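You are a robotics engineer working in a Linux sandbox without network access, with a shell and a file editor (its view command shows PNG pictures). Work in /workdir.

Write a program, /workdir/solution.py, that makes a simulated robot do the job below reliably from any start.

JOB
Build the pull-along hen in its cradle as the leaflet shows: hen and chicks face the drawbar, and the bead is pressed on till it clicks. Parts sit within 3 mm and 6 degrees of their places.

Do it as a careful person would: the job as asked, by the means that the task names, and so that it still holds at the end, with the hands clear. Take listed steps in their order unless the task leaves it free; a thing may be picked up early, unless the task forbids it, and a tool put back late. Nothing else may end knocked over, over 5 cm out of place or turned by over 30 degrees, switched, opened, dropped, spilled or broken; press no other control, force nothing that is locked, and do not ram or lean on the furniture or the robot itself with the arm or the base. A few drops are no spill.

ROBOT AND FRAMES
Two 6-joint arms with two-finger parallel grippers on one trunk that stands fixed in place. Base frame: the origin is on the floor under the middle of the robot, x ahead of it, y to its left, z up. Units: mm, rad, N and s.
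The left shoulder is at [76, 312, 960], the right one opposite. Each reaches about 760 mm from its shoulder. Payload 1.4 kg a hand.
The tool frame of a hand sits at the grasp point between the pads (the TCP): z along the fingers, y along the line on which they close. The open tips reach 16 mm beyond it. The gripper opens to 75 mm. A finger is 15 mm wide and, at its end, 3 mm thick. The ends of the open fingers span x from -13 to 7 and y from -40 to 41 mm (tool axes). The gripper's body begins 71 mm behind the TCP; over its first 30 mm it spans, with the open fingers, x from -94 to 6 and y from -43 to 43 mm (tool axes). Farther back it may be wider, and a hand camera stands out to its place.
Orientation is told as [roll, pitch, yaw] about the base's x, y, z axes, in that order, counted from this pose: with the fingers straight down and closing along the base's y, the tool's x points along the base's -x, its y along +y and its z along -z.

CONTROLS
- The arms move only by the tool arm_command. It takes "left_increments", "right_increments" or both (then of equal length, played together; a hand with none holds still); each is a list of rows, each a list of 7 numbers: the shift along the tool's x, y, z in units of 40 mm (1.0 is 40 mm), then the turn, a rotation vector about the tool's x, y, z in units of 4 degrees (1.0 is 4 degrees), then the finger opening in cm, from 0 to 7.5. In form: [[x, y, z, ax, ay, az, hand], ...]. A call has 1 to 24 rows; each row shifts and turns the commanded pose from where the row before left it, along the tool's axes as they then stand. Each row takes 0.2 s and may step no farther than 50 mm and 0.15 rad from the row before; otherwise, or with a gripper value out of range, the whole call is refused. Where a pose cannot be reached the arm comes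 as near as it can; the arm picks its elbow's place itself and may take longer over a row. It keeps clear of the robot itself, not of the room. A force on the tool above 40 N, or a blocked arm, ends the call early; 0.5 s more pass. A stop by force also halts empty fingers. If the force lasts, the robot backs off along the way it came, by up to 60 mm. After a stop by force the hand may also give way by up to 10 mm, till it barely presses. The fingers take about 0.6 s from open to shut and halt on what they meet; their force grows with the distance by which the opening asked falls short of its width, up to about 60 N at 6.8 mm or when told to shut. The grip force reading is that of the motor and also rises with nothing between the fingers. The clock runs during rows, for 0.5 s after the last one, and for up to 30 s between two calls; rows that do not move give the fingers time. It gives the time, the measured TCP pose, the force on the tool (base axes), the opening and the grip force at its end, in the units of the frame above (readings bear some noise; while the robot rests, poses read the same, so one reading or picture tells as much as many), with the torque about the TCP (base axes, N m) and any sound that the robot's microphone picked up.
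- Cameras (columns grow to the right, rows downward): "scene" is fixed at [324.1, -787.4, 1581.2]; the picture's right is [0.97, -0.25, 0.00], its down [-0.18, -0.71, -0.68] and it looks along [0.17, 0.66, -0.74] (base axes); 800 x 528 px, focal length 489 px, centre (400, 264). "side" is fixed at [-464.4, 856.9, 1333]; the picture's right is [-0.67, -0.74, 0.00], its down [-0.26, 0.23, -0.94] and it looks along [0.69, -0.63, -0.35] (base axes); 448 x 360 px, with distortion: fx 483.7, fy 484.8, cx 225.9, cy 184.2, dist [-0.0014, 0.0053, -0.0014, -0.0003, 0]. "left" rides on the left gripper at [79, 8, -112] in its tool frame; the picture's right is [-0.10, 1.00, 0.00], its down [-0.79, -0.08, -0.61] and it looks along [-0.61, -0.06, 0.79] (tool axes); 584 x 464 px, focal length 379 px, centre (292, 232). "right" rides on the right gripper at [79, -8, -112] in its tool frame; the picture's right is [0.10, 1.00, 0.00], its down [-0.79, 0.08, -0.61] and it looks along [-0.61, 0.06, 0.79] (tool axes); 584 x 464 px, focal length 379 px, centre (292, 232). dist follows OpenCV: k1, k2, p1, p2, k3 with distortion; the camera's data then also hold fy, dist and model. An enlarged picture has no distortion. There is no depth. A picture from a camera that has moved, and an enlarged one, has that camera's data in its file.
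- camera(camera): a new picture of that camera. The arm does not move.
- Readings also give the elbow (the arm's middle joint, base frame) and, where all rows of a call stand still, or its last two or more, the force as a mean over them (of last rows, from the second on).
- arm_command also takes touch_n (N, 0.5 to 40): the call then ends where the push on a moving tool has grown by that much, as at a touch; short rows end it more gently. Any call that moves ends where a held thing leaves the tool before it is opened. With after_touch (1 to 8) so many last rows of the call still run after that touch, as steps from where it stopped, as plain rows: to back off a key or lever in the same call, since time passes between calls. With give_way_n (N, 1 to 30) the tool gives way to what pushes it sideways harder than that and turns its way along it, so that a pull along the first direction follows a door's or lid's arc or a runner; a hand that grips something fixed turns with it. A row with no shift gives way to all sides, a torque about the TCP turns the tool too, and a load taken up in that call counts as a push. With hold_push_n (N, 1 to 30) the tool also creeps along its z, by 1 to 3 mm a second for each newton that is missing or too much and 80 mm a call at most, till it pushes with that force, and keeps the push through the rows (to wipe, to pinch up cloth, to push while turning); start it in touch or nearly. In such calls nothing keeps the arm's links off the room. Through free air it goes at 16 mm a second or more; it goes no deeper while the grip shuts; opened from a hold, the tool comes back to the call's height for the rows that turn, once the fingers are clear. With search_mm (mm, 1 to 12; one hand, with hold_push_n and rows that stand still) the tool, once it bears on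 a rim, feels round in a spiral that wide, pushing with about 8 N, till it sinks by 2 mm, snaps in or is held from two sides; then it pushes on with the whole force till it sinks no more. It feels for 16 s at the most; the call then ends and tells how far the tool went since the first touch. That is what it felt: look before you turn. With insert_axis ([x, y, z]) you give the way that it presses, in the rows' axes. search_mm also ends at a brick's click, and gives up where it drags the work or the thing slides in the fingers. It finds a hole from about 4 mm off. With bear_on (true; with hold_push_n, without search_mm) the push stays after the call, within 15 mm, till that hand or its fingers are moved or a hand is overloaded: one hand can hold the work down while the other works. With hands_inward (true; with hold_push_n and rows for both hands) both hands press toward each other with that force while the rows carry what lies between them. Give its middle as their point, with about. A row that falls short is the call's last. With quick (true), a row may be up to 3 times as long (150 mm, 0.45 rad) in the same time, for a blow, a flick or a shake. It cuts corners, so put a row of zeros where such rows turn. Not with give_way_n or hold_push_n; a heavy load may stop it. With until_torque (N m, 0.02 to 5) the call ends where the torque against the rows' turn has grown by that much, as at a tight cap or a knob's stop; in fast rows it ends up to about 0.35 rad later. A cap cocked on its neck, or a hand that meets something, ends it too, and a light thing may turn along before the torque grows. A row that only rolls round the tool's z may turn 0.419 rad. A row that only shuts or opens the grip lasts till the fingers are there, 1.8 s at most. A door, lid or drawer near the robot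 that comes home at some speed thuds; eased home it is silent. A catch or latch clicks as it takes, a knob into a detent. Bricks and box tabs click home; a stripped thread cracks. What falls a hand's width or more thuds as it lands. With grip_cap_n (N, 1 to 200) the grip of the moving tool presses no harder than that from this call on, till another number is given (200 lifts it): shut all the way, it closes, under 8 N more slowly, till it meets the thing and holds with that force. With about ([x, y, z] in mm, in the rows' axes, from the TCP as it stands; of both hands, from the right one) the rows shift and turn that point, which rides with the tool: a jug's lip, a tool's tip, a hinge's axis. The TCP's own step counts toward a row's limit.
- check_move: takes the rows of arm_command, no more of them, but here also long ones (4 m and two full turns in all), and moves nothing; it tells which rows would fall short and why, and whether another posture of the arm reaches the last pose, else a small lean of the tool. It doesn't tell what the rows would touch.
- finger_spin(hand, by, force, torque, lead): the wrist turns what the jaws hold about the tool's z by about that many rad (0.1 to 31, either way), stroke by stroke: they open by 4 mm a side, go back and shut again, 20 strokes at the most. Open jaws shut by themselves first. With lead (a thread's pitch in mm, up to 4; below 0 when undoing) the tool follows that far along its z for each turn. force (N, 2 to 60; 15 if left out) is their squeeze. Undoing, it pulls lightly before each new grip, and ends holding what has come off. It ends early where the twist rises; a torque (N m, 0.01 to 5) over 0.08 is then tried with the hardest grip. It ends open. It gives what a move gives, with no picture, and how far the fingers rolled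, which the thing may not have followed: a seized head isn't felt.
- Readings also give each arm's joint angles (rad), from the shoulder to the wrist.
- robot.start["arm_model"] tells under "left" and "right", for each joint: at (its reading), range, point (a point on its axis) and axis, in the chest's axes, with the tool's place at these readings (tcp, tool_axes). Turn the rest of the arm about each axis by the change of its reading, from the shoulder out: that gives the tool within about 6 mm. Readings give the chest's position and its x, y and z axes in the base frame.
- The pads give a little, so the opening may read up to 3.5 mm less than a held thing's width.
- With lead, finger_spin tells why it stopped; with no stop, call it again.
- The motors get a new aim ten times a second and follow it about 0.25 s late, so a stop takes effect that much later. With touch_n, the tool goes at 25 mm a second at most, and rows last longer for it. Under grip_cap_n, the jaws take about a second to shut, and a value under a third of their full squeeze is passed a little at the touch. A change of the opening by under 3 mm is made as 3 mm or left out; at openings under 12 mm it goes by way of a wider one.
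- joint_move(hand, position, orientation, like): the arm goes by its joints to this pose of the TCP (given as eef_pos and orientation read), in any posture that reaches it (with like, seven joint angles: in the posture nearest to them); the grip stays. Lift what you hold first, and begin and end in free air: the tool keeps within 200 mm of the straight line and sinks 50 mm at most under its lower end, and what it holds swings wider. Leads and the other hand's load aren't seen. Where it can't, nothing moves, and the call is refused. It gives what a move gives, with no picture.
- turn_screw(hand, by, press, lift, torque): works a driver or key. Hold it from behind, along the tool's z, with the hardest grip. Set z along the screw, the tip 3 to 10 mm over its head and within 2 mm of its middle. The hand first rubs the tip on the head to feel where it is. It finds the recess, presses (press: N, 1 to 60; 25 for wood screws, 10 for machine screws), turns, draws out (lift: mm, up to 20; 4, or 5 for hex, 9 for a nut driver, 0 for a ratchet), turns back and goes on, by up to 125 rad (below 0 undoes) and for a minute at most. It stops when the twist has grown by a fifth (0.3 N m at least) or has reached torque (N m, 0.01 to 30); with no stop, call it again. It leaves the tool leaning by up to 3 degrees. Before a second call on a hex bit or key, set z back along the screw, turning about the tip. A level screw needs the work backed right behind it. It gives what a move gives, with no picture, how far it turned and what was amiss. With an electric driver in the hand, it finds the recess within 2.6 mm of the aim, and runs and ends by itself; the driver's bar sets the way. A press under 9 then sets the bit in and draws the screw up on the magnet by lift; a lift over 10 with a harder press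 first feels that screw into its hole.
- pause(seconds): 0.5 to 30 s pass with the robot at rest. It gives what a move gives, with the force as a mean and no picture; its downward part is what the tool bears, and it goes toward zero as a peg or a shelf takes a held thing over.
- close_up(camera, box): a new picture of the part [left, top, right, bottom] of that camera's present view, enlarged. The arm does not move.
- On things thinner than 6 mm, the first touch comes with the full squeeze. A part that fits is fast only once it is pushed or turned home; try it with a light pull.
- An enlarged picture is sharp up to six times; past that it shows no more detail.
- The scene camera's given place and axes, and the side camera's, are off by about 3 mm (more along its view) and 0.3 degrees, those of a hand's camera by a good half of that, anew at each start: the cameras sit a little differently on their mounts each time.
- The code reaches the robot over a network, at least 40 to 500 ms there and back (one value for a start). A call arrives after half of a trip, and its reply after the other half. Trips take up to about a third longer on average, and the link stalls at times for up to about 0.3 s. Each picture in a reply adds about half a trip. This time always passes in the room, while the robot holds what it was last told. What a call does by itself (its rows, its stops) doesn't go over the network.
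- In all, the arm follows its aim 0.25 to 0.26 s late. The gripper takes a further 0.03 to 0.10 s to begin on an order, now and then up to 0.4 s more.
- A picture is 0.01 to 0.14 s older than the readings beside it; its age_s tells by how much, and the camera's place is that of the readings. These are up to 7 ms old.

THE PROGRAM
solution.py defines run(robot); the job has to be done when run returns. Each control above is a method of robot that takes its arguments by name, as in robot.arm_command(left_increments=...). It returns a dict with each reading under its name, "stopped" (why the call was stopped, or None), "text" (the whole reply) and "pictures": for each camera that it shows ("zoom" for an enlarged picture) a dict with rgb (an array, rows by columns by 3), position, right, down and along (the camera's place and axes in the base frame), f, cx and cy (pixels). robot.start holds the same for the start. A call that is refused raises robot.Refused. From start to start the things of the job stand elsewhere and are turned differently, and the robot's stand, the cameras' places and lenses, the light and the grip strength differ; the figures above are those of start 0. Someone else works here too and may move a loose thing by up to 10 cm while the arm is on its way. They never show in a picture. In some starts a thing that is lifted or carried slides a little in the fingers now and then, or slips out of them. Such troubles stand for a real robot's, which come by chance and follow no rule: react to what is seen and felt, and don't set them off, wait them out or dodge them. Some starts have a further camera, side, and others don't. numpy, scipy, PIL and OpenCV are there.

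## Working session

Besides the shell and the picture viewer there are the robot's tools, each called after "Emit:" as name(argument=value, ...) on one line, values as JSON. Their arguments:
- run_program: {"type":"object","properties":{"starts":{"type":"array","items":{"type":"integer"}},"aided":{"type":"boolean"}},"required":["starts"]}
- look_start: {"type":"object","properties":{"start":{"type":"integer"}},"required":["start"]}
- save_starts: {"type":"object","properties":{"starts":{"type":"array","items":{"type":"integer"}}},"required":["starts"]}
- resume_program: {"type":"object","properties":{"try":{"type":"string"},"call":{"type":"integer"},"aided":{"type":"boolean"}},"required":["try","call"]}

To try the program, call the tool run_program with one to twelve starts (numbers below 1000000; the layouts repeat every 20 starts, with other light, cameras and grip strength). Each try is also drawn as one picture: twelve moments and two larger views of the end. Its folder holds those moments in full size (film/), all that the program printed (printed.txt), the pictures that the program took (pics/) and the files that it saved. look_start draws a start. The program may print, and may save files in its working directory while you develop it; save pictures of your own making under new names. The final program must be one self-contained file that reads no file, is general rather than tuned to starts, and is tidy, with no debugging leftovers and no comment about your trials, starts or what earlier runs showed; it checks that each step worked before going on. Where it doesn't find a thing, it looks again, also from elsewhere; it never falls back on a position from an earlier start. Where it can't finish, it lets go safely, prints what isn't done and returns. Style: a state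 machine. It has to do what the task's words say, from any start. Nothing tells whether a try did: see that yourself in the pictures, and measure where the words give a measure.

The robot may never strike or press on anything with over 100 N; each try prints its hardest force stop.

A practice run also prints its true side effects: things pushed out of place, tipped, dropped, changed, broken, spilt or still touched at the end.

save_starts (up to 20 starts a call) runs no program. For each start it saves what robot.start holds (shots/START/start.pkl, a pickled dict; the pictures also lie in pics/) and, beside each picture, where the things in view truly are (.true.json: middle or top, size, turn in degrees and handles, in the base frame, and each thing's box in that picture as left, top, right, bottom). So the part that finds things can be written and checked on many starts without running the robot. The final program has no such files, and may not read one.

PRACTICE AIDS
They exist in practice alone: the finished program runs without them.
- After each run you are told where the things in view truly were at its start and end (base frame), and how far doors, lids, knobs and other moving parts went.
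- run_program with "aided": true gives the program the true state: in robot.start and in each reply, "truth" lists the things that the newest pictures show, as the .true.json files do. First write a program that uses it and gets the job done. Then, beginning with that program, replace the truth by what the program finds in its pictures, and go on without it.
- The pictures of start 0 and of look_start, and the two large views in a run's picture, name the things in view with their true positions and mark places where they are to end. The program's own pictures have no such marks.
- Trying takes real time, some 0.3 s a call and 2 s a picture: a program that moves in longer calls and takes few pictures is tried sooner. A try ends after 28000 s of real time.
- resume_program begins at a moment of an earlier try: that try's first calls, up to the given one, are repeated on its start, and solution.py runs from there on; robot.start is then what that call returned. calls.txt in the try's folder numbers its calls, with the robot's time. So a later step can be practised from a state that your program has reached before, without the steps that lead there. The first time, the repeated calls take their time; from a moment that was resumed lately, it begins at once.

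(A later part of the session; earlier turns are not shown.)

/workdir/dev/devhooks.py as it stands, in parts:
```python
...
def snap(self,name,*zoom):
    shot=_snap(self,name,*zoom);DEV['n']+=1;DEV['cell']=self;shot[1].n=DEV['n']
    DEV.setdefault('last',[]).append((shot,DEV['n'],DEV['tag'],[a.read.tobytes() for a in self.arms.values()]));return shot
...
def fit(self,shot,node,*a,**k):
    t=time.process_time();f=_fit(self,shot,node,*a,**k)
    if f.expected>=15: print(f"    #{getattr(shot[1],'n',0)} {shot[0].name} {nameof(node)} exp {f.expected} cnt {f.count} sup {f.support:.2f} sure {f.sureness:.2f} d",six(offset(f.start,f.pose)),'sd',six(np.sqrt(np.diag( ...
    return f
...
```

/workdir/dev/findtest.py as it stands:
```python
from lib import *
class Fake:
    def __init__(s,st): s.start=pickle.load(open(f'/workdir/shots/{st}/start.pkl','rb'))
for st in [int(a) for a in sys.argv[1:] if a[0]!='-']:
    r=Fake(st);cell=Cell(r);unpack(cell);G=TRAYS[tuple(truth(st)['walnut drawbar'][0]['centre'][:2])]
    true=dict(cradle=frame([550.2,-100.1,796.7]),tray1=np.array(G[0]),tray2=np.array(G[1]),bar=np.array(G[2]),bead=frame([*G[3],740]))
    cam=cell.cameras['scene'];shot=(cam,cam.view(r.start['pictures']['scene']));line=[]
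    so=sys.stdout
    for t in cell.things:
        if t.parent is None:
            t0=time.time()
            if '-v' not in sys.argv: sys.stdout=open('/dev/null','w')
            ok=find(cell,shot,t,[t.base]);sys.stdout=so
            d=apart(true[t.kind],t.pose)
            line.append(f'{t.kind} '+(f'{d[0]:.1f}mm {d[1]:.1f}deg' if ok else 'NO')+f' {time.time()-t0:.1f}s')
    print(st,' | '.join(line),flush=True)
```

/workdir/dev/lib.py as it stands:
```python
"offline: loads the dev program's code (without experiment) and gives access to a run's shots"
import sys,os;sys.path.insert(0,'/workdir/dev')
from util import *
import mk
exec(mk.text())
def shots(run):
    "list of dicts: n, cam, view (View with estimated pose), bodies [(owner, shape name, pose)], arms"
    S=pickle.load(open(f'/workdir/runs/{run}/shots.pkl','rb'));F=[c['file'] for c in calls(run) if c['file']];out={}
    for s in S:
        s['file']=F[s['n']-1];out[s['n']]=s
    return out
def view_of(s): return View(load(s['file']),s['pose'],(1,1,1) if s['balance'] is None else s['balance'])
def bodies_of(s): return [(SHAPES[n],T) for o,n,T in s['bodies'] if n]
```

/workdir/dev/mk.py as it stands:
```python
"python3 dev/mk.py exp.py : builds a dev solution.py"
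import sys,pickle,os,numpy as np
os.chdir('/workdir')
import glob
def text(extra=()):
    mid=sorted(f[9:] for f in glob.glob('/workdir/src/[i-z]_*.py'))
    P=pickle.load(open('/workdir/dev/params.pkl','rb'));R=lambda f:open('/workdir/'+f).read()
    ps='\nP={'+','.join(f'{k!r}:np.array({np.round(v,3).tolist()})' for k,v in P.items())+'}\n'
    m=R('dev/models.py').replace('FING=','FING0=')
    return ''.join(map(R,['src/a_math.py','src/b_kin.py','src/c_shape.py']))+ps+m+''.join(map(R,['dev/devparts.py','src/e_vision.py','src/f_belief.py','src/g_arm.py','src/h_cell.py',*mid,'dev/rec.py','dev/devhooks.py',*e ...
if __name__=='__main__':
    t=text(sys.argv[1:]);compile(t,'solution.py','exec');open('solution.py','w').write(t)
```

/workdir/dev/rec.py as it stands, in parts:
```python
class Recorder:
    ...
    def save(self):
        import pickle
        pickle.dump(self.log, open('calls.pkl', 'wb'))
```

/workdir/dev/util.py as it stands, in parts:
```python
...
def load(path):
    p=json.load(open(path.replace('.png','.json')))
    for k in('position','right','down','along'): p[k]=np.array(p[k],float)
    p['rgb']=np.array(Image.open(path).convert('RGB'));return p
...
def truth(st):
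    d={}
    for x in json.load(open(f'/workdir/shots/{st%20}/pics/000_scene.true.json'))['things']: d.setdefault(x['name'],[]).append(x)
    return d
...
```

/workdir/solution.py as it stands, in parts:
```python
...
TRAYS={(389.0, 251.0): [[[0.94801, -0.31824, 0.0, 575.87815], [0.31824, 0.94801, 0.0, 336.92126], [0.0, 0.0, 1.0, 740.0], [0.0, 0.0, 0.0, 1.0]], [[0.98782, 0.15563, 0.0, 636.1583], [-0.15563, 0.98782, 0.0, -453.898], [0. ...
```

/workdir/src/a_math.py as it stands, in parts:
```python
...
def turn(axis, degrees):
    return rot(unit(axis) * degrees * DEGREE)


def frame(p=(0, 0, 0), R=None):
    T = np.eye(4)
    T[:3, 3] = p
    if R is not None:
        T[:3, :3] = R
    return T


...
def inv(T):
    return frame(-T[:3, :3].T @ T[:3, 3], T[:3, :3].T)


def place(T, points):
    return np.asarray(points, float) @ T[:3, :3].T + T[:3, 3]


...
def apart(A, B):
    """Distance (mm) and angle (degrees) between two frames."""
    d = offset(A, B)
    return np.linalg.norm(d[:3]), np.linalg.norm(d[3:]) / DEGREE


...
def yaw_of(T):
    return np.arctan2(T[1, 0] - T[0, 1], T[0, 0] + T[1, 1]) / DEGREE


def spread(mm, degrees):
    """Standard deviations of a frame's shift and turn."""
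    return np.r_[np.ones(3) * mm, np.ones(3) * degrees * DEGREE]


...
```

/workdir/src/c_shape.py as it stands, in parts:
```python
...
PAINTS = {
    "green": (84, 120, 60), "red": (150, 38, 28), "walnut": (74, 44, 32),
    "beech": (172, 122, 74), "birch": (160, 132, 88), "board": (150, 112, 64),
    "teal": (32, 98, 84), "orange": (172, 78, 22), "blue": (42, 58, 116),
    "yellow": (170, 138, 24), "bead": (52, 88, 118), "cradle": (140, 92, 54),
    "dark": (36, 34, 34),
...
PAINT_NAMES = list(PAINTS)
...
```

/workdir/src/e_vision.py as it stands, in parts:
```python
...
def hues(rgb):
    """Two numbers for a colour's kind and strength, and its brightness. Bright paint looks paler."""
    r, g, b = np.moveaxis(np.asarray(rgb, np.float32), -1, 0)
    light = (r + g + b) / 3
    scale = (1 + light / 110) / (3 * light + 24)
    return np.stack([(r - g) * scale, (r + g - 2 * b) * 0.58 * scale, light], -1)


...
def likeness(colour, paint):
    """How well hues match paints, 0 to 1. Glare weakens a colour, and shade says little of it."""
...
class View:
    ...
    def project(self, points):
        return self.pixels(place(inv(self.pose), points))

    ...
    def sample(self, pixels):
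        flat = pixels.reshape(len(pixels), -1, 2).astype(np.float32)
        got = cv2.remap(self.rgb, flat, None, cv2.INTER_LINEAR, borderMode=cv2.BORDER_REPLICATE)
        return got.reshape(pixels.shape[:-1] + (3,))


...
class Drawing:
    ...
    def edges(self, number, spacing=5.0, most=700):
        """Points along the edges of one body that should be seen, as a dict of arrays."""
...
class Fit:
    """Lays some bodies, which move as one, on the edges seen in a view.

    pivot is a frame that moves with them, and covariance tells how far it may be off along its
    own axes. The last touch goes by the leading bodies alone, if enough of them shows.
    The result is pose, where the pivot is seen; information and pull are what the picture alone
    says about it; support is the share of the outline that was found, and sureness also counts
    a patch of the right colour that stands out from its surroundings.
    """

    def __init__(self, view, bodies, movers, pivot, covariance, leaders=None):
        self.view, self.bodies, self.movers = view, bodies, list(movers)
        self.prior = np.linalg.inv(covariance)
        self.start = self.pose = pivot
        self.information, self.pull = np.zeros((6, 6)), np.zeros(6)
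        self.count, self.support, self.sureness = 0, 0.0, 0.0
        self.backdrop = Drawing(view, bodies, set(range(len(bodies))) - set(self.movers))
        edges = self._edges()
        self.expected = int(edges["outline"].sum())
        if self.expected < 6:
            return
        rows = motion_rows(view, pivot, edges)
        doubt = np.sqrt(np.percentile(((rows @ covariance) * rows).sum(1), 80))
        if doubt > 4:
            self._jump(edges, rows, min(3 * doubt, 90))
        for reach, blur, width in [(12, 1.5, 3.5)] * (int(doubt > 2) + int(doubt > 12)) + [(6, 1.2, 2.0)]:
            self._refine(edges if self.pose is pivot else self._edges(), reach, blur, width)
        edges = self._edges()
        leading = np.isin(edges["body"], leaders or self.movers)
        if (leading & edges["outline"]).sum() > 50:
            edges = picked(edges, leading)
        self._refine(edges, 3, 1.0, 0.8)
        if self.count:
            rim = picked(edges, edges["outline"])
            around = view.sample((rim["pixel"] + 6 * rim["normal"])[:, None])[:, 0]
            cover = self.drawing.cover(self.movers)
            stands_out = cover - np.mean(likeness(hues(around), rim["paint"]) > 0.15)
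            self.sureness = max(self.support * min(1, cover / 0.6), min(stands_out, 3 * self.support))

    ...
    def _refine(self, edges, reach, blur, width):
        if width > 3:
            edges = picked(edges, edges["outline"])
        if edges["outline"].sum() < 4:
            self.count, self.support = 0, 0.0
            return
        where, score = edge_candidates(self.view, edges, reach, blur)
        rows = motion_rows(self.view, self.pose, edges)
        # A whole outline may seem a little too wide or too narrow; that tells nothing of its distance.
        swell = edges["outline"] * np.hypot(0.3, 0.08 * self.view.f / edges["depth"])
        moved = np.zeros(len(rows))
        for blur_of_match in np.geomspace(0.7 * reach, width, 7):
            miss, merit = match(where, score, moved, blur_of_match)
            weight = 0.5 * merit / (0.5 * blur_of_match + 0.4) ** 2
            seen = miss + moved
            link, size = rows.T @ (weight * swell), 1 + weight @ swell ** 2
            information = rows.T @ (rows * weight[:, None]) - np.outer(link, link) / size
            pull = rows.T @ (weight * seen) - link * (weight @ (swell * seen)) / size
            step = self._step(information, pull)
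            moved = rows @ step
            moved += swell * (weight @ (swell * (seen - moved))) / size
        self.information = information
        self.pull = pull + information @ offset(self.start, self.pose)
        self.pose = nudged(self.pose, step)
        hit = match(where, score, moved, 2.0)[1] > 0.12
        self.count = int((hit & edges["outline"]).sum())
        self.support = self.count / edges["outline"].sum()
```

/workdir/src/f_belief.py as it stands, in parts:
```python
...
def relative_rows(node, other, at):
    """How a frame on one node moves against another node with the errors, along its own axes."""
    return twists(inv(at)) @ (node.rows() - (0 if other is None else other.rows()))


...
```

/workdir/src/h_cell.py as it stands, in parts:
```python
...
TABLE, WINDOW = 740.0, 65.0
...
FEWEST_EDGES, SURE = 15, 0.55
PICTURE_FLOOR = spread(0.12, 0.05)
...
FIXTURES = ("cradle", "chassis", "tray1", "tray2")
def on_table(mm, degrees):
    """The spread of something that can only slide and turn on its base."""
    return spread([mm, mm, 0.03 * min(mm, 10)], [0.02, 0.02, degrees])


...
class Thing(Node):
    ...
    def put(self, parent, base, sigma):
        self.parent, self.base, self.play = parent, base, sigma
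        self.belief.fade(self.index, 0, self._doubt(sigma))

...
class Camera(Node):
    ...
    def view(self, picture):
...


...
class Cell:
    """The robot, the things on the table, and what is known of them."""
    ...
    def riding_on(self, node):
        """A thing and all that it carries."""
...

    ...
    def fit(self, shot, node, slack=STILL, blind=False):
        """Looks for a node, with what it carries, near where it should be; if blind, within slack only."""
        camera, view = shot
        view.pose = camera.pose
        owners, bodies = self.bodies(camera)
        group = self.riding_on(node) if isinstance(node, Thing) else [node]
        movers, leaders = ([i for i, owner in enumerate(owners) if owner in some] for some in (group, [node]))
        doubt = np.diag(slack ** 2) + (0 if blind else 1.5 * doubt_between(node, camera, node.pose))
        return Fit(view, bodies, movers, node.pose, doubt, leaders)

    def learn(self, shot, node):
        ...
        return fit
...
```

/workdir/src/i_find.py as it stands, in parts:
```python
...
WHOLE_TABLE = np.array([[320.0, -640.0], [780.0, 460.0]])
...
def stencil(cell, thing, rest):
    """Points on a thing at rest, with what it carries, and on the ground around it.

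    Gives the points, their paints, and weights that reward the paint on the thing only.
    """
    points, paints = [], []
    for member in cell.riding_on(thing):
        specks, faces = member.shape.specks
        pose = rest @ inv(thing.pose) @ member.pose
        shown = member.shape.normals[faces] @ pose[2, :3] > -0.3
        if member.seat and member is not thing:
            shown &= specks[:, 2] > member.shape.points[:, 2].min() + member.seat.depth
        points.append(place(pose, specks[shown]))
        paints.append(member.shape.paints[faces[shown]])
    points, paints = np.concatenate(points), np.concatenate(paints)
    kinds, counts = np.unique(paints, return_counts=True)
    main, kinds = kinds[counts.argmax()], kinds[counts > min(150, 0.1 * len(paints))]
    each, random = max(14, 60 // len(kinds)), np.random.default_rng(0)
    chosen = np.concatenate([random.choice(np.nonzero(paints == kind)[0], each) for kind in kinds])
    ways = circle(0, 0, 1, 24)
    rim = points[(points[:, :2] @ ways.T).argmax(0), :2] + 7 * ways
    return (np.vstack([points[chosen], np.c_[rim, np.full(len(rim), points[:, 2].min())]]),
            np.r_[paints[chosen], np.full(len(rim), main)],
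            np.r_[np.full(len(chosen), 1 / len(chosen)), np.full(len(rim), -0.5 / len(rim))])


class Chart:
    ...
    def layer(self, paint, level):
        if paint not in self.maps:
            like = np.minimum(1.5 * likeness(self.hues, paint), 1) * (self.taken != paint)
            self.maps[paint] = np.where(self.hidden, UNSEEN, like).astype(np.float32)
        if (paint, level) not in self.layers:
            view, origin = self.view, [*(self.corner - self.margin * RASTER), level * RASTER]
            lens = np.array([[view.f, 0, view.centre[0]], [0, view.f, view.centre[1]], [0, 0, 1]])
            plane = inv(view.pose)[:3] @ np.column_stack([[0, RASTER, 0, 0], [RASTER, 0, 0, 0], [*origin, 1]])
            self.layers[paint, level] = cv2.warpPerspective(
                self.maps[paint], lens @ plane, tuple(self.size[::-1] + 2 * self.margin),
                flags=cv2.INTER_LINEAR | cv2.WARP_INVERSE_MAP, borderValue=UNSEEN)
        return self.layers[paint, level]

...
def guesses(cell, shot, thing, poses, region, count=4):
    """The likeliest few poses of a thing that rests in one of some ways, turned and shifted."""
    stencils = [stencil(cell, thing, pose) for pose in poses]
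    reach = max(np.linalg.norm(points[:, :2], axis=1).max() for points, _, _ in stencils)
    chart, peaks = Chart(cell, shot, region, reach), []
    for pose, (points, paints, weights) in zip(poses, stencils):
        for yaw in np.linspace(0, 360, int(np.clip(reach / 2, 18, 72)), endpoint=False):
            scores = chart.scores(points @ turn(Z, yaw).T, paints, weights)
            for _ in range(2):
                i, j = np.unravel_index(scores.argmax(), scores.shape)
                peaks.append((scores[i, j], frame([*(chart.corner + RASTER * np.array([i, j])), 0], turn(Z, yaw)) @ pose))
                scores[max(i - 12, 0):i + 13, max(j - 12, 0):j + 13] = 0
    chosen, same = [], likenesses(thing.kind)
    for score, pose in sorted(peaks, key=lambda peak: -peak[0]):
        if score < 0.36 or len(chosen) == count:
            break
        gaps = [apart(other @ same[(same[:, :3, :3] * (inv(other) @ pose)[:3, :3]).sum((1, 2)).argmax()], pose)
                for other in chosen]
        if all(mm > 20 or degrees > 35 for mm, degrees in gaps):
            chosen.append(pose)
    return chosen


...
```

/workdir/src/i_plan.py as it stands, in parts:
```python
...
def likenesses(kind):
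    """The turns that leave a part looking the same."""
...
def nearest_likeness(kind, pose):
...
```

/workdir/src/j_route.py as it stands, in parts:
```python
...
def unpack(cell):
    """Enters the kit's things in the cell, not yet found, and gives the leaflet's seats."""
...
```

View /tmp/a.png

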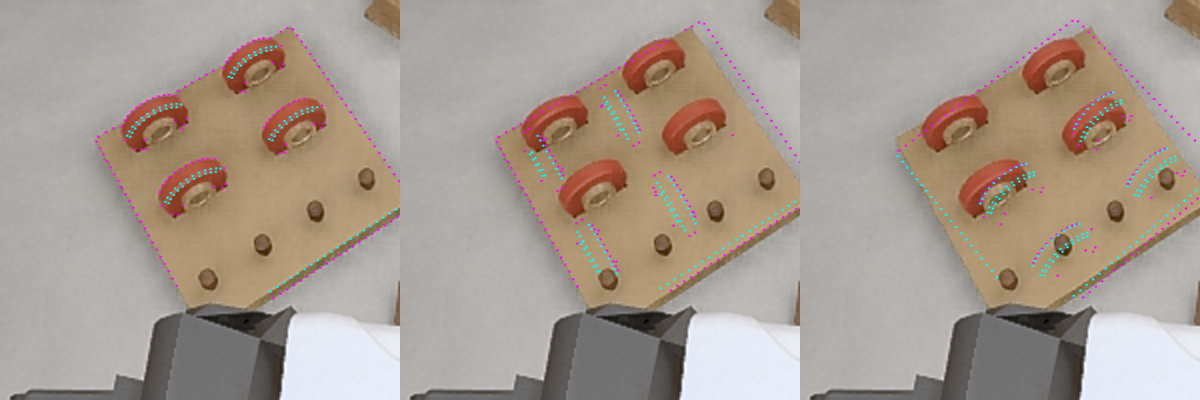

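```bash
cd /workdir/dev && cat > t9.py <<'E'
from lib import *
class Fake:
    def __init__(s,st): s.start=pickle.load(open(f'/workdir/shots/{st}/start.pkl','rb'))
st=int(sys.argv[1]);kind=sys.argv[2]
r=Fake(st);cell=Cell(r);unpack(cell);G=TRAYS[tuple(truth(st)['walnut drawbar'][0]['centre'][:2])]
true=dict(cradle=frame([550.2,-100.1,796.7]),tray1=np.array(G[0]),tray2=np.array(G[1]),bar=np.array(G[2]),bead=frame([*G[3],740]))
cam=cell.cameras['scene'];shot=(cam,cam.view(r.start['pictures']['scene']));t=next(t for t in cell.things if t.kind==kind)
pts,paints,w=stencil(cell,t,t.base);pts[:,2]-=t.base[2,3];px=shot[1].project(place(true[kind],pts));col=shot[1].sample(px[:,None])[:,0];l=likeness(hues(col),paints)
for p in np.unique(paints):
    m=(paints==p)&(w>0);print(PAINT_NAMES[p],m.sum(),l[m].mean(),np.median(col[m],0),PAINTS[PAINT_NAMES[p]]);
    print(np.round(l[m],2))
print('rim',l[w<0].mean(),cam.balance)
E
python3 t9.py 3 tray1
```

```text
red 15 0.36440171050433484 [131.34  59.11  35.59] (150, 38, 28)
[0.28 0.25 0.74 0.64 0.09 0.49 0.52 0.27 0.07 0.05 0.07 0.09 0.68 0.56 0.64]
walnut 15 0.518289359634967 [78.18 49.94 32.29] (74, 44, 32)
[0.22 0.89 0.56 0.7  0.31 0.75 0.67 0.33 0.68 0.45 0.34 0.44 0.47 0.6  0.36]
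beech 15 0.25820797341421853 [151.6   63.93  42.65] (172, 122, 74)
[0.02 0.15 0.02 0.03 0.54 0.22 0.04 0.01 0.54 0.02 0.13 0.6  0.78 0.02 0.75]
board 15 0.4233430604168765 [135.38 108.32  75.23] (150, 112, 64)
[0.04 0.66 0.35 0.42 0.63 0.65 0.65 0.69 0.23 0.66 0.02 0.69 0.63 0.01 0.01]
rim 0.08368732753321872 [0.91 0.95 1.04]
```

```bash
cd /workdir && python3 - <<'E'
s=open('src/i_find.py').read()
a=s.index("    points, paints = [], []\n    for member");b=s.index("    kinds, counts = np.unique(paints")
s=s[:a]+'''    points, paints = [], []
    for member in cell.riding_on(thing):
        specks, faces = member.shape.specks
        pose, paint = rest @ inv(thing.pose) @ member.pose, member.shape.paints[faces]
        shown = (member.shape.normals[faces] @ pose[2, :3] > -0.3) & (paint == np.bincount(paint).argmax())
        if member.seat and member is not thing:
            shown &= specks[:, 2] > member.shape.points[:, 2].min() + member.seat.depth
        points.append(place(pose, specks[shown]))
        paints.append(paint[shown])
    points, paints = np.concatenate(points), np.concatenate(paints)
'''+s[b:]
s=s.replace("np.minimum(1.5 * likeness(self.hues, paint), 1)","np.minimum(2.2 * likeness(self.hues, paint), 1)")
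open('src/i_find.py','w').write(s)
E
cd dev;  python3 findtest.py $(seq 0 19); cat /tmp/plan_all.txt
```

```text
0 cradle 2.6mm 0.1deg 0.3s | tray1 2.6mm 0.2deg 0.5s | tray2 3.5mm 0.1deg 0.8s | bar NO 0.3s | bead NO 0.1s
1 cradle 6.5mm 0.3deg 0.3s | tray1 6.9mm 0.4deg 0.6s | tray2 7.4mm 0.4deg 0.7s | bar 7.0mm 0.1deg 0.3s | bead NO 0.1s
2 cradle 5.7mm 0.4deg 0.4s | tray1 4.9mm 0.2deg 0.6s | tray2 8.6mm 0.2deg 0.9s | bar 4.1mm 0.8deg 0.3s | bead NO 0.1s
3 cradle 3.0mm 0.0deg 0.3s | tray1 1.6mm 0.0deg 0.6s | tray2 2.5mm 0.0deg 0.8s | bar NO 0.3s | bead NO 0.1s
4 cradle 2.6mm 0.0deg 0.3s | tray1 0.9mm 0.1deg 0.6s | tray2 3.0mm 0.2deg 0.8s | bar NO 0.3s | bead NO 0.1s
5 cradle 1.4mm 0.0deg 0.3s | tray1 0.4mm 0.1deg 0.6s | tray2 0.2mm 0.1deg 0.8s | bar 1.3mm 0.5deg 0.3s | bead NO 0.1s
6 cradle 4.7mm 0.1deg 0.3s | tray1 3.8mm 0.1deg 0.6s | tray2 4.8mm 0.1deg 0.8s | bar NO 0.3s | bead NO 0.1s
7 cradle 8.2mm 0.3deg 0.3s | tray1 6.6mm 0.4deg 0.6s | tray2 10.5mm 0.4deg 0.8s | bar 6.5mm 0.7deg 0.3s | bead NO 0.1s
8 cradle 3.7mm 180.0deg 0.3s | tray1 3.3mm 0.2deg 0.6s | tray2 1.9mm 0.0deg 0.6s | bar 2.7mm 0.4deg 0.3s | bead NO 0.1s
9 cradle NO 0.3s | tray1 10.6mm 0.3deg 0.5s | tray2 9.5mm 0.2deg 0.7s | bar NO 0.3s | bead NO 0.1s
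10 cradle 8.8mm 179.9deg 0.3s | tray1 12.6mm 0.3deg 0.5s | tray2 7.7mm 0.3deg 0.8s | bar NO 0.3s | bead NO 0.1s
11 cradle 0.5mm 0.2deg 0.3s | tray1 0.6mm 0.3deg 0.6s | tray2 2.5mm 0.0deg 0.8s | bar 2.0mm 0.2deg 0.3s | bead NO 0.1s
12 cradle 6.7mm 0.3deg 0.3s | tray1 8.6mm 0.1deg 0.5s | tray2 2.4mm 0.3deg 0.7s | bar NO 0.3s | bead NO 0.1s
13 cradle NO 0.3s | tray1 3.6mm 0.1deg 0.6s | tray2 2.2mm 0.0deg 0.5s | bar 1.8mm 0.6deg 0.3s | bead NO 0.1s
14 cradle 4.6mm 0.2deg 0.3s | tray1 3.7mm 0.1deg 0.6s | tray2 5.6mm 0.1deg 0.5s | bar 5.0mm 1.5deg 0.3s | bead NO 0.1s
15 cradle 2.3mm 0.0deg 0.3s | tray1 2.5mm 0.2deg 0.6s | tray2 1.9mm 0.1deg 0.9s | bar 386.7mm 144.9deg 0.3s | bead NO 0.1s
16 cradle 7.3mm 0.0deg 0.3s | tray1 7.3mm 0.0deg 0.6s | tray2 6.1mm 0.1deg 0.8s | bar 7.3mm 0.3deg 0.3s | bead NO 0.1s
17 cradle 8.1mm 0.4deg 0.3s | tray1 6.9mm 0.2deg 0.6s | tray2 8.2mm 0.4deg 0.6s | bar NO 0.3s | bead NO 0.1s
18 cradle NO 0.3s | tray1 6.5mm 0.1deg 0.6s | tray2 3.9mm 0.1deg 0.7s | bar 4.2mm 0.1deg 0.3s | bead NO 0.1s
19 cradle 2.6mm 0.2deg 0.3s | tray1 3.3mm 0.3deg 0.5s | tray2 4.5mm 0.2deg 1.0s | bar NO 0.3s | bead NO 0.1s
0 LpR.10 L.3 L.9 L.1 R(8)9 L.3 L(8)6 L.2 L.4 L.3 R.3 RL(8)16 RL.14 R.3 RLR.18 RLR.21 R.5 R.1 R.1 R.1 53s
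1 LpR.10 L.3 L.9 L.1 R(6)6 R.2 L(8)6 L.2 L.4 L.3 R.3 RL(8)16 RL.16 R.4 RLR.19 RLR.20 R.6 R.1 R.1 R.1 45s
2 LpR.10 L.3 L.9 L.2 LpR.11 L.3 L(8)6 L.2 L.4 L.3 R.3 RL(8)16 RL.15 R.4 RLR.19 RLR.20 R.6 R.1 R.1 R.1 48s
3 LpR.10 L.3 L.9 L.1 R(8)7 R.3 L(8)6 L.2 L.4 L.3 R.3 RL(8)16 RLR.14 R.3 RLR.18 RLR.20 R.6 R.1 R.1 R.1 51s
4 LpR.10 L.3 L.9 L.2 R(8)7 R.3 L(8)6 L.2 L.5 L.3 R.4 RL(8)16 RL.16 RLR.19 RLR.19 R!!.19 R.6 R.1 R.1 R.1 48s
5 LpR.10 L.3 L.9 L.1 R(8)7 L.3 L(8)6 L.2 L.4 L.3 R.3 RL(8)16 RL.16 R.6 RLR.19 RLR.20 R.6 R.1 R.1 R.1 48s
```

```bash
cd /workdir && python3 - <<'E'
s=open('src/i_find.py').read()
a=s.index("    chosen, same = [], likenesses(thing.kind)")
s=s[:a]+'''    chosen = []
    for score, pose in sorted(peaks, key=lambda peak: -peak[0]):
        if score < max(0.4, 0.75 * max(peak[0] for peak in peaks)) or len(chosen) == count:
            break
        gaps = [apart(other @ nearest_likeness(thing.kind, inv(other) @ pose), pose) for _, other in chosen]
        if all(mm > 20 or degrees > 35 for mm, degrees in gaps):
            chosen.append((score, pose))
    return chosen


def find(cell, shot, thing, poses, region=WHOLE_TABLE, slack=spread(4, [2, 2, 5])):
    """Looks for a lost thing all over a region of one picture, and checks each guess in an enlarged one."""
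    close_ups, found = [], []
    for score, pose in guesses(cell, shot, thing, poses, region):
        middle = place(pose, thing.shape.middle)
        if not close_ups or np.linalg.norm(close_ups[-1][0] - middle) > 25:
            close_ups.append((middle, cell.snap(shot[0].name, middle, thing.shape.radius + 30)))
        thing.found = True
        thing.put(None, pose, np.zeros(6))
        fit = cell.fit(close_ups[-1][1], thing, slack, blind=True)
        thing.found = False
        if fit.count >= 2 * FEWEST_EDGES and min(fit.support, fit.sureness) > 0.68:
            found.append((score + fit.support + 2 * fit.detail, fit))
    if found:
        fit = max(found, key=lambda pair: pair[0])[1]
        level = thing.kind in FIXTURES or abs(place(fit.start, thing.shape.points)[:, 2].min() - TABLE) < 1
        thing.found = True
        thing.put(None, fit.start, on_table(40, 20) if level and fit.start[2, 2] > 0.99 else spread(15, 8))
        cell.belief.learn(relative_rows(thing, shot[0], fit.start), fit.information, fit.pull, PICTURE_FLOOR)
    return thing.found
'''
open('src/i_find.py','w').write(s)
s=open('src/e_vision.py').read()
s=s.replace("self.count, self.support, self.sureness = 0, 0.0, 0.0","self.count, self.support, self.detail, self.sureness = 0, 0.0, 0.0, 0.0")
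s=s.replace("""        self.support = self.count / edges["outline"].sum()
""","""        self.support, self.detail = self.count / edges["outline"].sum(), hit.mean()
""")
s=s.replace("""support is the share of the outline that was found, and sureness also counts
    a patch of the right colour that stands out from its surroundings.""","""support is the share of the outline that was found, detail that of all edges,
    and sureness also counts a patch of the right colour that stands out from its surroundings.""")
open('src/e_vision.py','w').write(s)
s=open('src/h_cell.py').read()
s=s.replace("return Fit(view, bodies, movers, node.pose, doubt, leaders)","return Fit(view, bodies, movers, node.pose, doubt, None if blind else leaders)")
open('src/h_cell.py','w').write(s)
s=open('dev/devhooks.py').read()
s=s.replace("sure {f.sureness:.2f} d","sure {f.sureness:.2f} det {f.detail:.2f} d")
open('dev/devhooks.py','w').write(s)
s=open('dev/findtest.py').read()
s=s.replace("for st in [int","""    def close_up(s,camera,box):
        p=dict(s.start['pictures'][camera]);h,w=p['rgb'].shape[:2];k=w/(box[2]-box[0])
        p['rgb']=cv2.resize(p['rgb'][box[1]:box[3],box[0]:box[2]],(w,h),interpolation=cv2.INTER_CUBIC);p['f']*=k;p['cx']=(p['cx']-box[0])*k;p['cy']=(p['cy']-box[1])*k
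        return dict(pictures=dict(zoom=p))
for st in [int""")
open('dev/findtest.py','w').write(s)
E
cd dev;  python3 findtest.py 8 9 15 -v | cut -c1-110; python3 findtest.py $(seq 0 19)
```

```text
    #1 scene cradle exp 207 cnt 187 sup 0.88 sure 0.88 det 0.62 d [-27.09  -2.87   2.42   0.39   0.13   4.91] 
    #2 scene cradle exp 311 cnt 91 sup 0.30 sure 0.20 det 0.20 d [-11.     2.66   7.92   1.65  -0.1   -0.41] s
    #3 scene cradle exp 256 cnt 99 sup 0.41 sure 0.45 det 0.31 d [-10.43  -2.8   -0.66   0.23  -0.03   5.69] s
    #4 scene cradle exp 246 cnt 176 sup 0.85 sure 0.85 det 0.69 d [ -0.43 -15.11  18.37   0.34  -0.15  -4.94] 
    #5 scene tray1 exp 449 cnt 483 sup 0.94 sure 0.94 det 0.83 d [ 0.71 -3.15 -1.81 -0.08  0.35 -0.74] sd [0.0
    #5 scene tray1 exp 430 cnt 145 sup 0.35 sure 0.35 det 0.25 d [-11.61   0.63  -6.21   0.52   1.48   3.63] s
    #6 scene tray1 exp 428 cnt 101 sup 0.24 sure 0.31 det 0.21 d [-5.75 -6.19  3.4   0.52 -3.47  1.61] sd [0.3
    #7 scene tray2 exp 508 cnt 350 sup 0.75 sure 0.75 det 0.59 d [ -2.33 -16.16   6.09   0.3   -0.33  -2.81] s
    #7 scene tray2 exp 461 cnt 405 sup 0.83 sure 0.83 det 0.66 d [ 0.36 -5.36 -0.94  0.07 -0.1   1.77] sd [0.1
    #8 scene bar exp 141 cnt 65 sup 0.45 sure 0.62 det 0.31 d [-4.17 -2.7  -0.58 -0.05 -0.18 -2.67] sd [1.22 2
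    #8 scene bar exp 140 cnt 141 sup 1.00 sure 1.00 det 0.80 d [ 2.02  0.48  0.75  0.42 -0.6   5.32] sd [1.2  
    #9 scene bar exp 92 cnt 25 sup 0.27 sure 0.44 det 0.11 d [ 2.41 -0.2  -0.98 -0.26 -0.05  0.41] sd [1.51 2.
    #10 scene bar exp 70 cnt 15 sup 0.28 sure 0.37 det 0.14 d [-6.3  -3.02  5.8  -0.06 -0.06 -0.93] sd [2.8  1
    #11 scene bead exp 44 cnt 23 sup 0.59 sure 0.59 det 0.48 d [-0.05  1.37  0.14  0.09  0.19  0.07] sd [3.02 
8 cradle 5.6mm 0.0deg 0.4s | tray1 6.5mm 0.2deg 0.7s | tray2 5.6mm 0.1deg 0.6s | bar 3.8mm 0.2deg 0.2s | bead 
    #12 scene cradle exp 373 cnt 146 sup 0.45 sure 0.39 det 0.31 d [-1.55  2.34  2.15 -0.22  0.55  0.43] sd [0
    #13 scene cradle exp 383 cnt 102 sup 0.27 sure 0.20 det 0.17 d [-1.53  4.77  2.22  0.19  0.18 -0.04] sd [1
    #14 scene cradle exp 366 cnt 167 sup 0.49 sure 0.41 det 0.31 d [ 6.36 -4.79  3.54  0.4  -2.34  2.1 ] sd [0
    #15 scene cradle exp 389 cnt 81 sup 0.20 sure 0.12 det 0.13 d [-5.05  6.81  5.51  1.35  1.47 -1.36] sd [1.
    #16 scene tray1 exp 428 cnt 367 sup 0.87 sure 0.87 det 0.71 d [-1.07  2.06  2.13  0.49 -0.38  2.37] sd [0.
    #17 scene tray1 exp 428 cnt 156 sup 0.37 sure 0.37 det 0.24 d [ 0.96 -1.84  0.41 -0.79 -0.67  2.02] sd [0.
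    #18 scene tray1 exp 426 cnt 382 sup 0.88 sure 0.88 det 0.72 d [ -6.52 -28.19   5.13  -0.26  -0.29   7.3 ] 
    #19 scene tray1 exp 486 cnt 266 sup 0.56 sure 0.57 det 0.36 d [ 2.82  3.53  2.94 -0.18  0.02 -2.79] sd [0.
    #20 scene tray2 exp 597 cnt 442 sup 0.76 sure 0.76 det 0.65 d [-1.98  8.54  0.77 -0.86 -0.16  3.54] sd [0.
    #21 scene bar exp 116 cnt 109 sup 0.94 sure 0.94 det 0.66 d [ 1.76 -1.44  1.09  0.84  1.    3.82] sd [0.7 
    #21 scene bar exp 94 cnt 61 sup 0.53 sure 0.59 det 0.32 d [-5.28 -3.17 -0.58  0.6  -0.31 -4.55] sd [0.57 1
    #22 scene bar exp 109 cnt 17 sup 0.16 sure 0.26 det 0.11 d [ 0.89 -6.04  2.15  0.79  0.08  0.87] sd [1.66 
    #22 scene bar exp 104 cnt 21 sup 0.20 sure 0.33 det 0.09 d [ 1.01 -1.75 -0.29 -0.2  -0.    1.49] sd [1.66 
    #23 scene bead exp 23 cnt 13 sup 0.59 sure 0.59 det 0.36 d [ 2.56  3.34  2.33  0.03  0.15 -0.11] sd [1.92 
9 cradle NO 0.5s | tray1 5.0mm 0.4deg 0.9s | tray2 10.6mm 0.3deg 0.5s | bar 10.8mm 0.7deg 0.2s | bead NO 0.1s
    #24 scene cradle exp 305 cnt 245 sup 0.86 sure 0.86 det 0.71 d [-4.95 -7.33  2.53  0.09 -0.28 -4.98] sd [0
    #24 scene cradle exp 274 cnt 250 sup 0.91 sure 0.91 det 0.79 d [-1.01  1.79 -0.34  0.12  0.44  0.05] sd [0
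    #25 scene cradle exp 207 cnt 92 sup 0.36 sure 0.40 det 0.39 d [-9.42  1.2   0.54  0.53 -4.33  2.87] sd [0.
    #26 scene cradle exp 274 cnt 159 sup 0.53 sure 0.53 det 0.41 d [-3.76 14.02 11.53  5.2   0.22  1.06] sd [0
    #27 scene tray1 exp 414 cnt 317 sup 0.79 sure 0.79 det 0.66 d [-1.54  5.16  2.78  0.   -0.2  -1.96] sd [0.
    #27 scene tray1 exp 398 cnt 79 sup 0.20 sure 0.23 det 0.14 d [ 1.38  6.73  0.8  -2.96 -1.13  0.36] sd [2.2
    #28 scene tray1 exp 489 cnt 155 sup 0.31 sure 0.32 det 0.25 d [ 2.34 -3.42  0.55 -0.04  1.73 -0.81] sd [0.
    #29 scene tray1 exp 406 cnt 72 sup 0.18 sure 0.19 det 0.12 d [ 5.9  -4.67  3.38 -1.7   0.38 -0.91] sd [0.5
    #30 scene tray2 exp 599 cnt 547 sup 0.94 sure 0.94 det 0.88 d [-1.01  1.52  1.51  0.19 -0.31 -0.22] sd [0.
    #30 scene tray2 exp 626 cnt 285 sup 0.47 sure 0.47 det 0.44 d [ -4.47 -11.35  -4.62   1.87  -2.76  -3.59] 
    #31 scene bar exp 58 cnt 18 sup 0.32 sure 0.32 det 0.21 d [-0.58 -8.02  2.04  0.65 -0.25 -0.54] sd [2.42 0
    #32 scene bar exp 108 cnt 24 sup 0.22 sure 0.36 det 0.18 d [-1.66 -0.75 -0.3   0.62 -0.    1.27] sd [1.13 
    #32 scene bar exp 111 cnt 19 sup 0.24 sure 0.33 det 0.10 d [-4.33 -0.47 -0.11 -0.95 -0.12 -1.36] sd [0.34 
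    #33 scene bar exp 45 cnt 13 sup 0.46 sure 0.46 det 0.34 d [-2.83  0.56 -2.89 -0.44 -0.02  2.36] sd [2.34 0
    #34 scene bead exp 33 cnt 22 sup 0.69 sure 0.76 det 0.52 d [ 2.05 -3.33  1.59  0.21 -0.22  0.18] sd [3.12 
15 cradle 4.9mm 0.0deg 0.4s | tray1 4.7mm 0.1deg 0.8s | tray2 1.0mm 0.1deg 0.6s | bar NO 0.2s | bead NO 0.1s
0 cradle 2.6mm 0.0deg 0.3s | tray1 7.7mm 0.1deg 0.9s | tray2 3.5mm 0.0deg 0.5s | bar 4.6mm 0.5deg 0.2s | bead NO 0.1s
1 cradle 4.6mm 0.3deg 0.4s | tray1 4.1mm 0.4deg 0.9s | tray2 6.9mm 0.3deg 0.6s | bar 6.1mm 0.2deg 0.2s | bead 4.8mm 163.2deg 0.1s
2 cradle 7.1mm 0.4deg 0.4s | tray1 5.5mm 0.2deg 0.9s | tray2 10.2mm 0.3deg 0.6s | bar NO 0.2s | bead 8.2mm 19.1deg 0.1s
3 cradle 1.6mm 0.0deg 0.5s | tray1 2.7mm 0.0deg 0.9s | tray2 3.0mm 0.1deg 0.5s | bar NO 0.2s | bead NO 0.1s
4 cradle 4.2mm 0.1deg 0.4s | tray1 4.3mm 0.1deg 0.9s | tray2 4.5mm 0.2deg 0.6s | bar NO 0.2s | bead 5.9mm 160.3deg 0.1s
5 cradle 1.4mm 179.9deg 0.4s | tray1 0.6mm 0.1deg 0.9s | tray2 1.2mm 0.2deg 0.4s | bar NO 0.2s | bead NO 0.1s
6 cradle 3.4mm 0.1deg 0.4s | tray1 5.8mm 0.1deg 0.3s | tray2 3.7mm 0.2deg 0.4s | bar 2.2mm 0.2deg 0.2s | bead 3.9mm 99.6deg 0.1s
7 cradle 5.3mm 179.7deg 0.4s | tray1 2.5mm 0.4deg 0.3s | tray2 4.5mm 0.3deg 0.6s | bar 1.1mm 0.7deg 0.3s | bead 11.6mm 159.6deg 0.1s
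8 cradle 5.6mm 0.0deg 0.4s | tray1 6.5mm 0.2deg 0.7s | tray2 5.6mm 0.1deg 0.6s | bar 3.8mm 0.2deg 0.2s | bead NO 0.1s
9 cradle NO 0.5s | tray1 5.0mm 0.4deg 0.9s | tray2 10.6mm 0.3deg 0.5s | bar 10.8mm 0.7deg 0.3s | bead NO 0.1s
10 cradle 3.8mm 179.8deg 0.4s | tray1 14.1mm 0.2deg 0.9s | tray2 4.4mm 0.2deg 0.5s | bar 7.9mm 0.8deg 0.2s | bead NO 0.1s
11 cradle 1.4mm 0.2deg 0.4s | tray1 3.7mm 0.2deg 0.9s | tray2 2.1mm 0.1deg 0.6s | bar 2.6mm 0.3deg 0.3s | bead 2.2mm 101.6deg 0.1s
12 cradle 4.9mm 0.2deg 0.3s | tray1 4.5mm 0.4deg 0.9s | tray2 3.1mm 0.4deg 0.6s | bar NO 0.2s | bead NO 0.1s
13 cradle NO 0.5s | tray1 2.8mm 0.0deg 0.9s | tray2 1.9mm 0.1deg 0.5s | bar 0.9mm 0.6deg 0.3s | bead 2.9mm 161.6deg 0.1s
14 cradle 4.0mm 0.2deg 0.4s | tray1 3.6mm 0.0deg 0.9s | tray2 5.2mm 0.1deg 0.5s | bar NO 0.2s | bead NO 0.1s
15 cradle 4.9mm 0.0deg 0.4s | tray1 4.7mm 0.1deg 0.9s | tray2 1.0mm 0.1deg 0.6s | bar NO 0.2s | bead NO 0.1s
16 cradle 9.5mm 0.1deg 0.4s | tray1 7.8mm 0.0deg 0.9s | tray2 5.9mm 0.1deg 0.6s | bar 6.8mm 0.2deg 0.2s | bead NO 0.1s
17 cradle 7.9mm 0.3deg 0.4s | tray1 6.4mm 0.3deg 0.5s | tray2 9.2mm 0.3deg 0.6s | bar NO 0.2s | bead NO 0.1s
18 cradle NO 0.2s | tray1 8.7mm 0.1deg 0.5s | tray2 3.7mm 0.0deg 0.4s | bar 4.5mm 0.3deg 0.3s | bead 4.9mm 99.0deg 0.1s
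19 cradle 4.7mm 0.2deg 0.4s | tray1 8.9mm 0.2deg 0.8s | tray2 5.7mm 0.1deg 0.5s | bar NO 0.2s | bead NO 0.1s
```

```bash
cd /workdir && python3 - <<'E'
s=open('src/i_find.py').read()
s=s.replace("""    points, paints = np.concatenate(points), np.concatenate(paints)
    kinds, counts""","""    points, paints = np.concatenate(points), np.concatenate(paints)
    above = cKDTree(points[:, :2]).query(points[:, :2], 12)[1]
    open_above = ~np.any((points[above, 2] > points[:, 2:] + 2) & (paints[above] != paints[:, None]), 1)
    ground, points, paints = points[:, 2].min(), points[open_above], paints[open_above]
    kinds, counts""").replace("np.full(len(rim), points[:, 2].min())","np.full(len(rim), ground)")
a=s.index("def find(")
s=s[:a]+'''def find(cell, shot, thing, poses, region=WHOLE_TABLE, slack=spread(4, [2, 2, 5])):
    """Looks for a lost thing all over a region of one picture, and checks each guess in an enlarged one."""

    def fit_at(pose, close_up):
        thing.found = True
        thing.put(None, pose, np.zeros(6))
        fit = cell.fit(close_up, thing, slack, blind=True)
        thing.found = False
        return fit

    def merit(fit):
        return (fit.count >= 2 * FEWEST_EDGES and min(fit.support, fit.sureness) > 0.68) * (fit.support + 2 * fit.detail)

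    for _, guess in guesses(cell, shot, thing, poses, region):
        close_up = cell.snap(shot[0].name, place(guess, thing.shape.middle), thing.shape.radius + 30)
        fit = fit_at(guess, close_up)
        middle = frame(place(fit.pose, thing.shape.middle))
        twins = [middle @ frame(R=turn(Z, yaw)) @ inv(middle) @ fit.pose for yaw in (0, 180)]
        fit = max((fit_at(settled(pose, guess), close_up) for pose in twins if fit.support > 0.4), key=merit, default=fit)
        if merit(fit):
            level = thing.kind in FIXTURES or place(guess, thing.shape.points)[:, 2].min() < TABLE + 1
            thing.found = True
            thing.put(None, fit.start, on_table(40, 20) if level and guess[2, 2] > 0.99 else spread(15, 8))
            cell.belief.learn(relative_rows(thing, shot[0], fit.start), fit.information, fit.pull, PICTURE_FLOOR)
            break
    return thing.found
'''
s=s.replace('''def find(cell''','''def settled(pose, rest):
    """A pose that has been seen, brought back to the tilt and height of a rest."""
    return frame([*pose[:2, 3], rest[2, 3]], turn(Z, yaw_of(pose @ inv(rest))) @ rest[:3, :3])


def find(cell''')
open('src/i_find.py','w').write(s)
E
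cd dev;  python3 findtest.py $(seq 0 19); cat /tmp/plan_all.txt
```

```text
0 cradle 2.2mm 0.0deg 0.6s | tray1 3.8mm 0.1deg 0.8s | tray2 3.0mm 0.0deg 0.9s | bar 4.0mm 0.5deg 0.3s | bead NO 0.1s
1 cradle 6.4mm 0.3deg 0.4s | tray1 5.1mm 0.4deg 0.7s | tray2 5.3mm 0.4deg 0.8s | bar 5.7mm 0.2deg 0.2s | bead 3.7mm 17.0deg 0.2s
2 cradle 7.4mm 0.4deg 0.4s | tray1 5.2mm 0.2deg 0.7s | tray2 8.2mm 0.3deg 0.9s | bar 3.6mm 0.6deg 0.2s | bead 6.9mm 79.0deg 0.2s
3 cradle 3.1mm 0.1deg 0.6s | tray1 1.3mm 0.0deg 0.7s | tray2 0.7mm 0.1deg 0.9s | bar NO 0.2s | bead NO 0.1s
4 cradle 6.7mm 0.0deg 0.4s | tray1 4.0mm 0.1deg 0.8s | tray2 3.5mm 0.2deg 0.9s | bar NO 0.2s | bead 4.8mm 100.6deg 0.2s
5 cradle 1.2mm 0.1deg 0.6s | tray1 1.1mm 0.0deg 0.7s | tray2 0.4mm 0.1deg 0.8s | bar NO 0.3s | bead 6.5mm 162.5deg 0.2s
6 cradle 12.2mm 0.1deg 0.4s | tray1 9.3mm 0.0deg 0.7s | tray2 3.6mm 0.1deg 0.8s | bar NO 0.4s | bead 4.3mm 99.0deg 0.2s
7 cradle 13.7mm 0.2deg 0.4s | tray1 5.0mm 0.4deg 0.8s | tray2 5.0mm 0.3deg 0.9s | bar 0.8mm 0.7deg 0.2s | bead 10.7mm 140.5deg 0.2s
8 cradle 2.7mm 0.0deg 0.4s | tray1 4.4mm 0.2deg 0.7s | tray2 4.0mm 0.1deg 0.8s | bar 3.1mm 0.2deg 0.2s | bead NO 0.2s
9 cradle NO 0.7s | tray1 4.7mm 0.4deg 0.7s | tray2 4.5mm 0.3deg 0.8s | bar 6.0mm 0.7deg 0.2s | bead NO 0.1s
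10 cradle NO 0.5s | tray1 15.6mm 0.2deg 0.7s | tray2 6.6mm 0.3deg 0.9s | bar 10.8mm 0.6deg 0.2s | bead NO 0.1s
11 cradle 0.6mm 0.2deg 0.4s | tray1 3.5mm 0.2deg 0.7s | tray2 6.1mm 0.1deg 0.9s | bar 6.0mm 0.2deg 0.4s | bead 5.6mm 60.8deg 0.2s
12 cradle 1.0mm 0.3deg 0.4s | tray1 3.7mm 0.3deg 0.7s | tray2 2.8mm 0.3deg 0.8s | bar NO 0.2s | bead NO 0.1s
13 cradle 1.9mm 0.0deg 0.4s | tray1 1.4mm 0.0deg 0.7s | tray2 1.3mm 0.1deg 0.7s | bar 1.1mm 0.6deg 0.3s | bead 3.6mm 161.0deg 0.2s
14 cradle 6.5mm 0.2deg 0.4s | tray1 4.5mm 0.1deg 0.8s | tray2 5.2mm 0.1deg 0.8s | bar NO 0.3s | bead NO 0.1s
15 cradle 2.5mm 0.0deg 0.4s | tray1 2.4mm 0.1deg 0.7s | tray2 0.9mm 0.1deg 0.8s | bar NO 0.2s | bead NO 0.2s
16 cradle 10.2mm 0.1deg 0.4s | tray1 7.8mm 0.0deg 0.7s | tray2 6.0mm 0.1deg 0.9s | bar 7.0mm 0.2deg 0.2s | bead NO 0.2s
17 cradle 3.5mm 0.4deg 0.4s | tray1 2.9mm 0.2deg 0.8s | tray2 5.7mm 0.4deg 0.8s | bar NO 0.3s | bead NO 0.2s
18 cradle NO 0.5s | tray1 8.6mm 0.1deg 0.8s | tray2 3.6mm 0.0deg 0.9s | bar 4.6mm 0.3deg 0.2s | bead 4.9mm 82.2deg 0.2s
19 cradle 40.8mm 0.3deg 0.6s | tray1 12.6mm 0.3deg 1.0s | tray2 4.4mm 0.1deg 1.0s | bar NO 0.2s | bead NO 0.2s
0 LpR.10 L.3 L.9 L.1 R(8)9 L.3 L(8)6 L.2 L.4 L.3 R.3 RL(8)16 RL.14 R.3 RLR.18 RLR.21 R.5 R.1 R.1 R.1 53s
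1 LpR.10 L.3 L.9 L.1 R(6)6 R.2 L(8)6 L.2 L.4 L.3 R.3 RL(8)16 RL.16 R.4 RLR.19 RLR.20 R.6 R.1 R.1 R.1 45s
2 LpR.10 L.3 L.9 L.2 LpR.11 L.3 L(8)6 L.2 L.4 L.3 R.3 RL(8)16 RL.15 R.4 RLR.19 RLR.20 R.6 R.1 R.1 R.1 48s
3 LpR.10 L.3 L.9 L.1 R(8)7 R.3 L(8)6 L.2 L.4 L.3 R.3 RL(8)16 RLR.14 R.3 RLR.18 RLR.20 R.6 R.1 R.1 R.1 51s
4 LpR.10 L.3 L.9 L.2 R(8)7 R.3 L(8)6 L.2 L.5 L.3 R.4 RL(8)16 RL.16 RLR.19 RLR.19 R!!.19 R.6 R.1 R.1 R.1 48s
5 LpR.10 L.3 L.9 L.1 R(8)7 L.3 L(8)6 L.2 L.4 L.3 R.3 RL(8)16 RL.16 R.6 RLR.19 RLR.20 R.6 R.1 R.1 R.1 48s
6 LpR.10 L.3 L.9 L.1 R(8)7 R.3 L(8)6 L.2 L.4 L.3 R.4 !!.inf RL.15 !!.inf RLR.19 RLR.20 R.6 R.1 R.1 R.1 49s
7 LpR.10 L.3 L.9 L.1 R(4)5 R.2 L(8)6 L.2 L.4 L.3 R.3 RL(8)16 RL(8)17 R.6 RLR.21 !!.inf R.6 R.1 R.1 R.1 44s
8 LpR.11 L.3 L.9 L.5 R(8)10 L.3 L(8)6 L.2 L.4 L.3 R.3 RL(8)16 RL.16 R.3 RLR.17 !!.inf R.5 R.1 R.1 R.1 45s
9 LpR.10 L.3 L.9 L.1 R(8)6 R.3 L(8)6 L.2 L.4 L.3 R.3 RL(8)16 RL.16 R.3 RLR.19 !!.inf R.5 R.1 R.1 R.1 40s
10 LpR.10 L.3 L.9 L.1 R(6)6 R.2 L(8)6 L.2 L.4 L.3 R.3 RL(8)17 RLR.13 R.3 R.4 R.4 R.5 R.1 R.1 R.1 46s
```

```bash
cd /workdir/dev && for s in 9 10 18 19; do python3 t8.py $s cradle | cut -c1-120; cp /tmp/a.png /tmp/a$s.png; done; python3 - <<'E'
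from PIL import Image
import numpy as np
ims=[np.array(Image.open(f'/tmp/a{s}.png'))[:,:800] for s in (9,10,18,19)]
Image.fromarray(np.vstack([np.hstack(ims[:2]),np.hstack(ims[2:])])).save('/tmp/a.png')
E
```

```text
[0. 0. 0. 0. 0. 0.]
    #0 scene cradle exp 73 cnt 63 sup 0.77 sure 0.77 det 0.52 d [ 4.05  2.67 -0.55 -0.41 -0.53 -0.14] sd [1.1  2.4  3.24
[0. 0. 0. 0. 0. 0.]
    #0 scene cradle exp 54 cnt 57 sup 0.97 sure 0.97 det 0.71 d [ 8.59 -2.76  5.17 -0.31 -0.76 -0.22] sd [2.21 1.06 3.15
[0. 0. 0. 0. 0. 0.]
    #0 scene cradle exp 45 cnt 42 sup 0.98 sure 0.98 det 0.76 d [ 2.95  5.87 -1.23 -0.33 -0.24 -0.3 ] sd [1.71 1.61 3.3 
[0. 0. 0. 0. 0. 0.]
    #0 scene cradle exp 85 cnt 88 sup 0.98 sure 0.98 det 0.75 d [-0.77  0.22  0.02  0.26  0.25 -0.14] sd [0.65 2.66 2.55Traceback (most recent call last):
  File "/workdir/dev/t8.py", line 11, in <module>
    print(six(offset(true[kind],g)));t.found=True;t.put(None,g,np.zeros(6));f=cell.fit(shot,t,spread(4,[2,2,5]),blind=True);t.put(None,f.pose,np.zeros(6))
              ~~~~~~^^^^^^^^^^^^^^
  File "<string>", line 73, in offset
ValueError: setting an array element with a sequence. The requested array has an inhomogeneous shape after 1 dimensions. The detected shape was (2,) + inhomogeneous part.
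Traceback (most recent call last):
  File "/workdir/dev/t8.py", line 11, in <module>
    print(six(offset(true[kind],g)));t.found=True;t.put(None,g,np.zeros(6));f=cell.fit(shot,t,spread(4,[2,2,5]),blind=True);t.put(None,f.pose,np.zeros(6))
              ~~~~~~^^^^^^^^^^^^^^
  File "<string>", line 73, in offset
ValueError: setting an array element with a sequence. The requested array has an inhomogeneous shape after 1 dimensions. The detected shape was (2,) + inhomogeneous part.
Traceback (most recent call last):
  File "/workdir/dev/t8.py", line 11, in <module>
    print(six(offset(true[kind],g)));t.found=True;t.put(None,g,np.zeros(6));f=cell.fit(shot,t,spread(4,[2,2,5]),blind=True);t.put(None,f.pose,np.zeros(6))
              ~~~~~~^^^^^^^^^^^^^^
  File "<string>", line 73, in offset
ValueError: setting an array element with a sequence. The requested array has an inhomogeneous shape after 1 dimensions. The detected shape was (2,) + inhomogeneous part.
Traceback (most recent call last):
  File "/workdir/dev/t8.py", line 11, in <module>
    print(six(offset(true[kind],g)));t.found=True;t.put(None,g,np.zeros(6));f=cell.fit(shot,t,spread(4,[2,2,5]),blind=True);t.put(None,f.pose,np.zeros(6))
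              ~~~~~~^^^^^^^^^^^^^^
  File "<string>", line 73, in offset
ValueError: setting an array element with a sequence. The requested array has an inhomogeneous shape after 1 dimensions. The detected shape was (2,) + inhomogeneous part.
```

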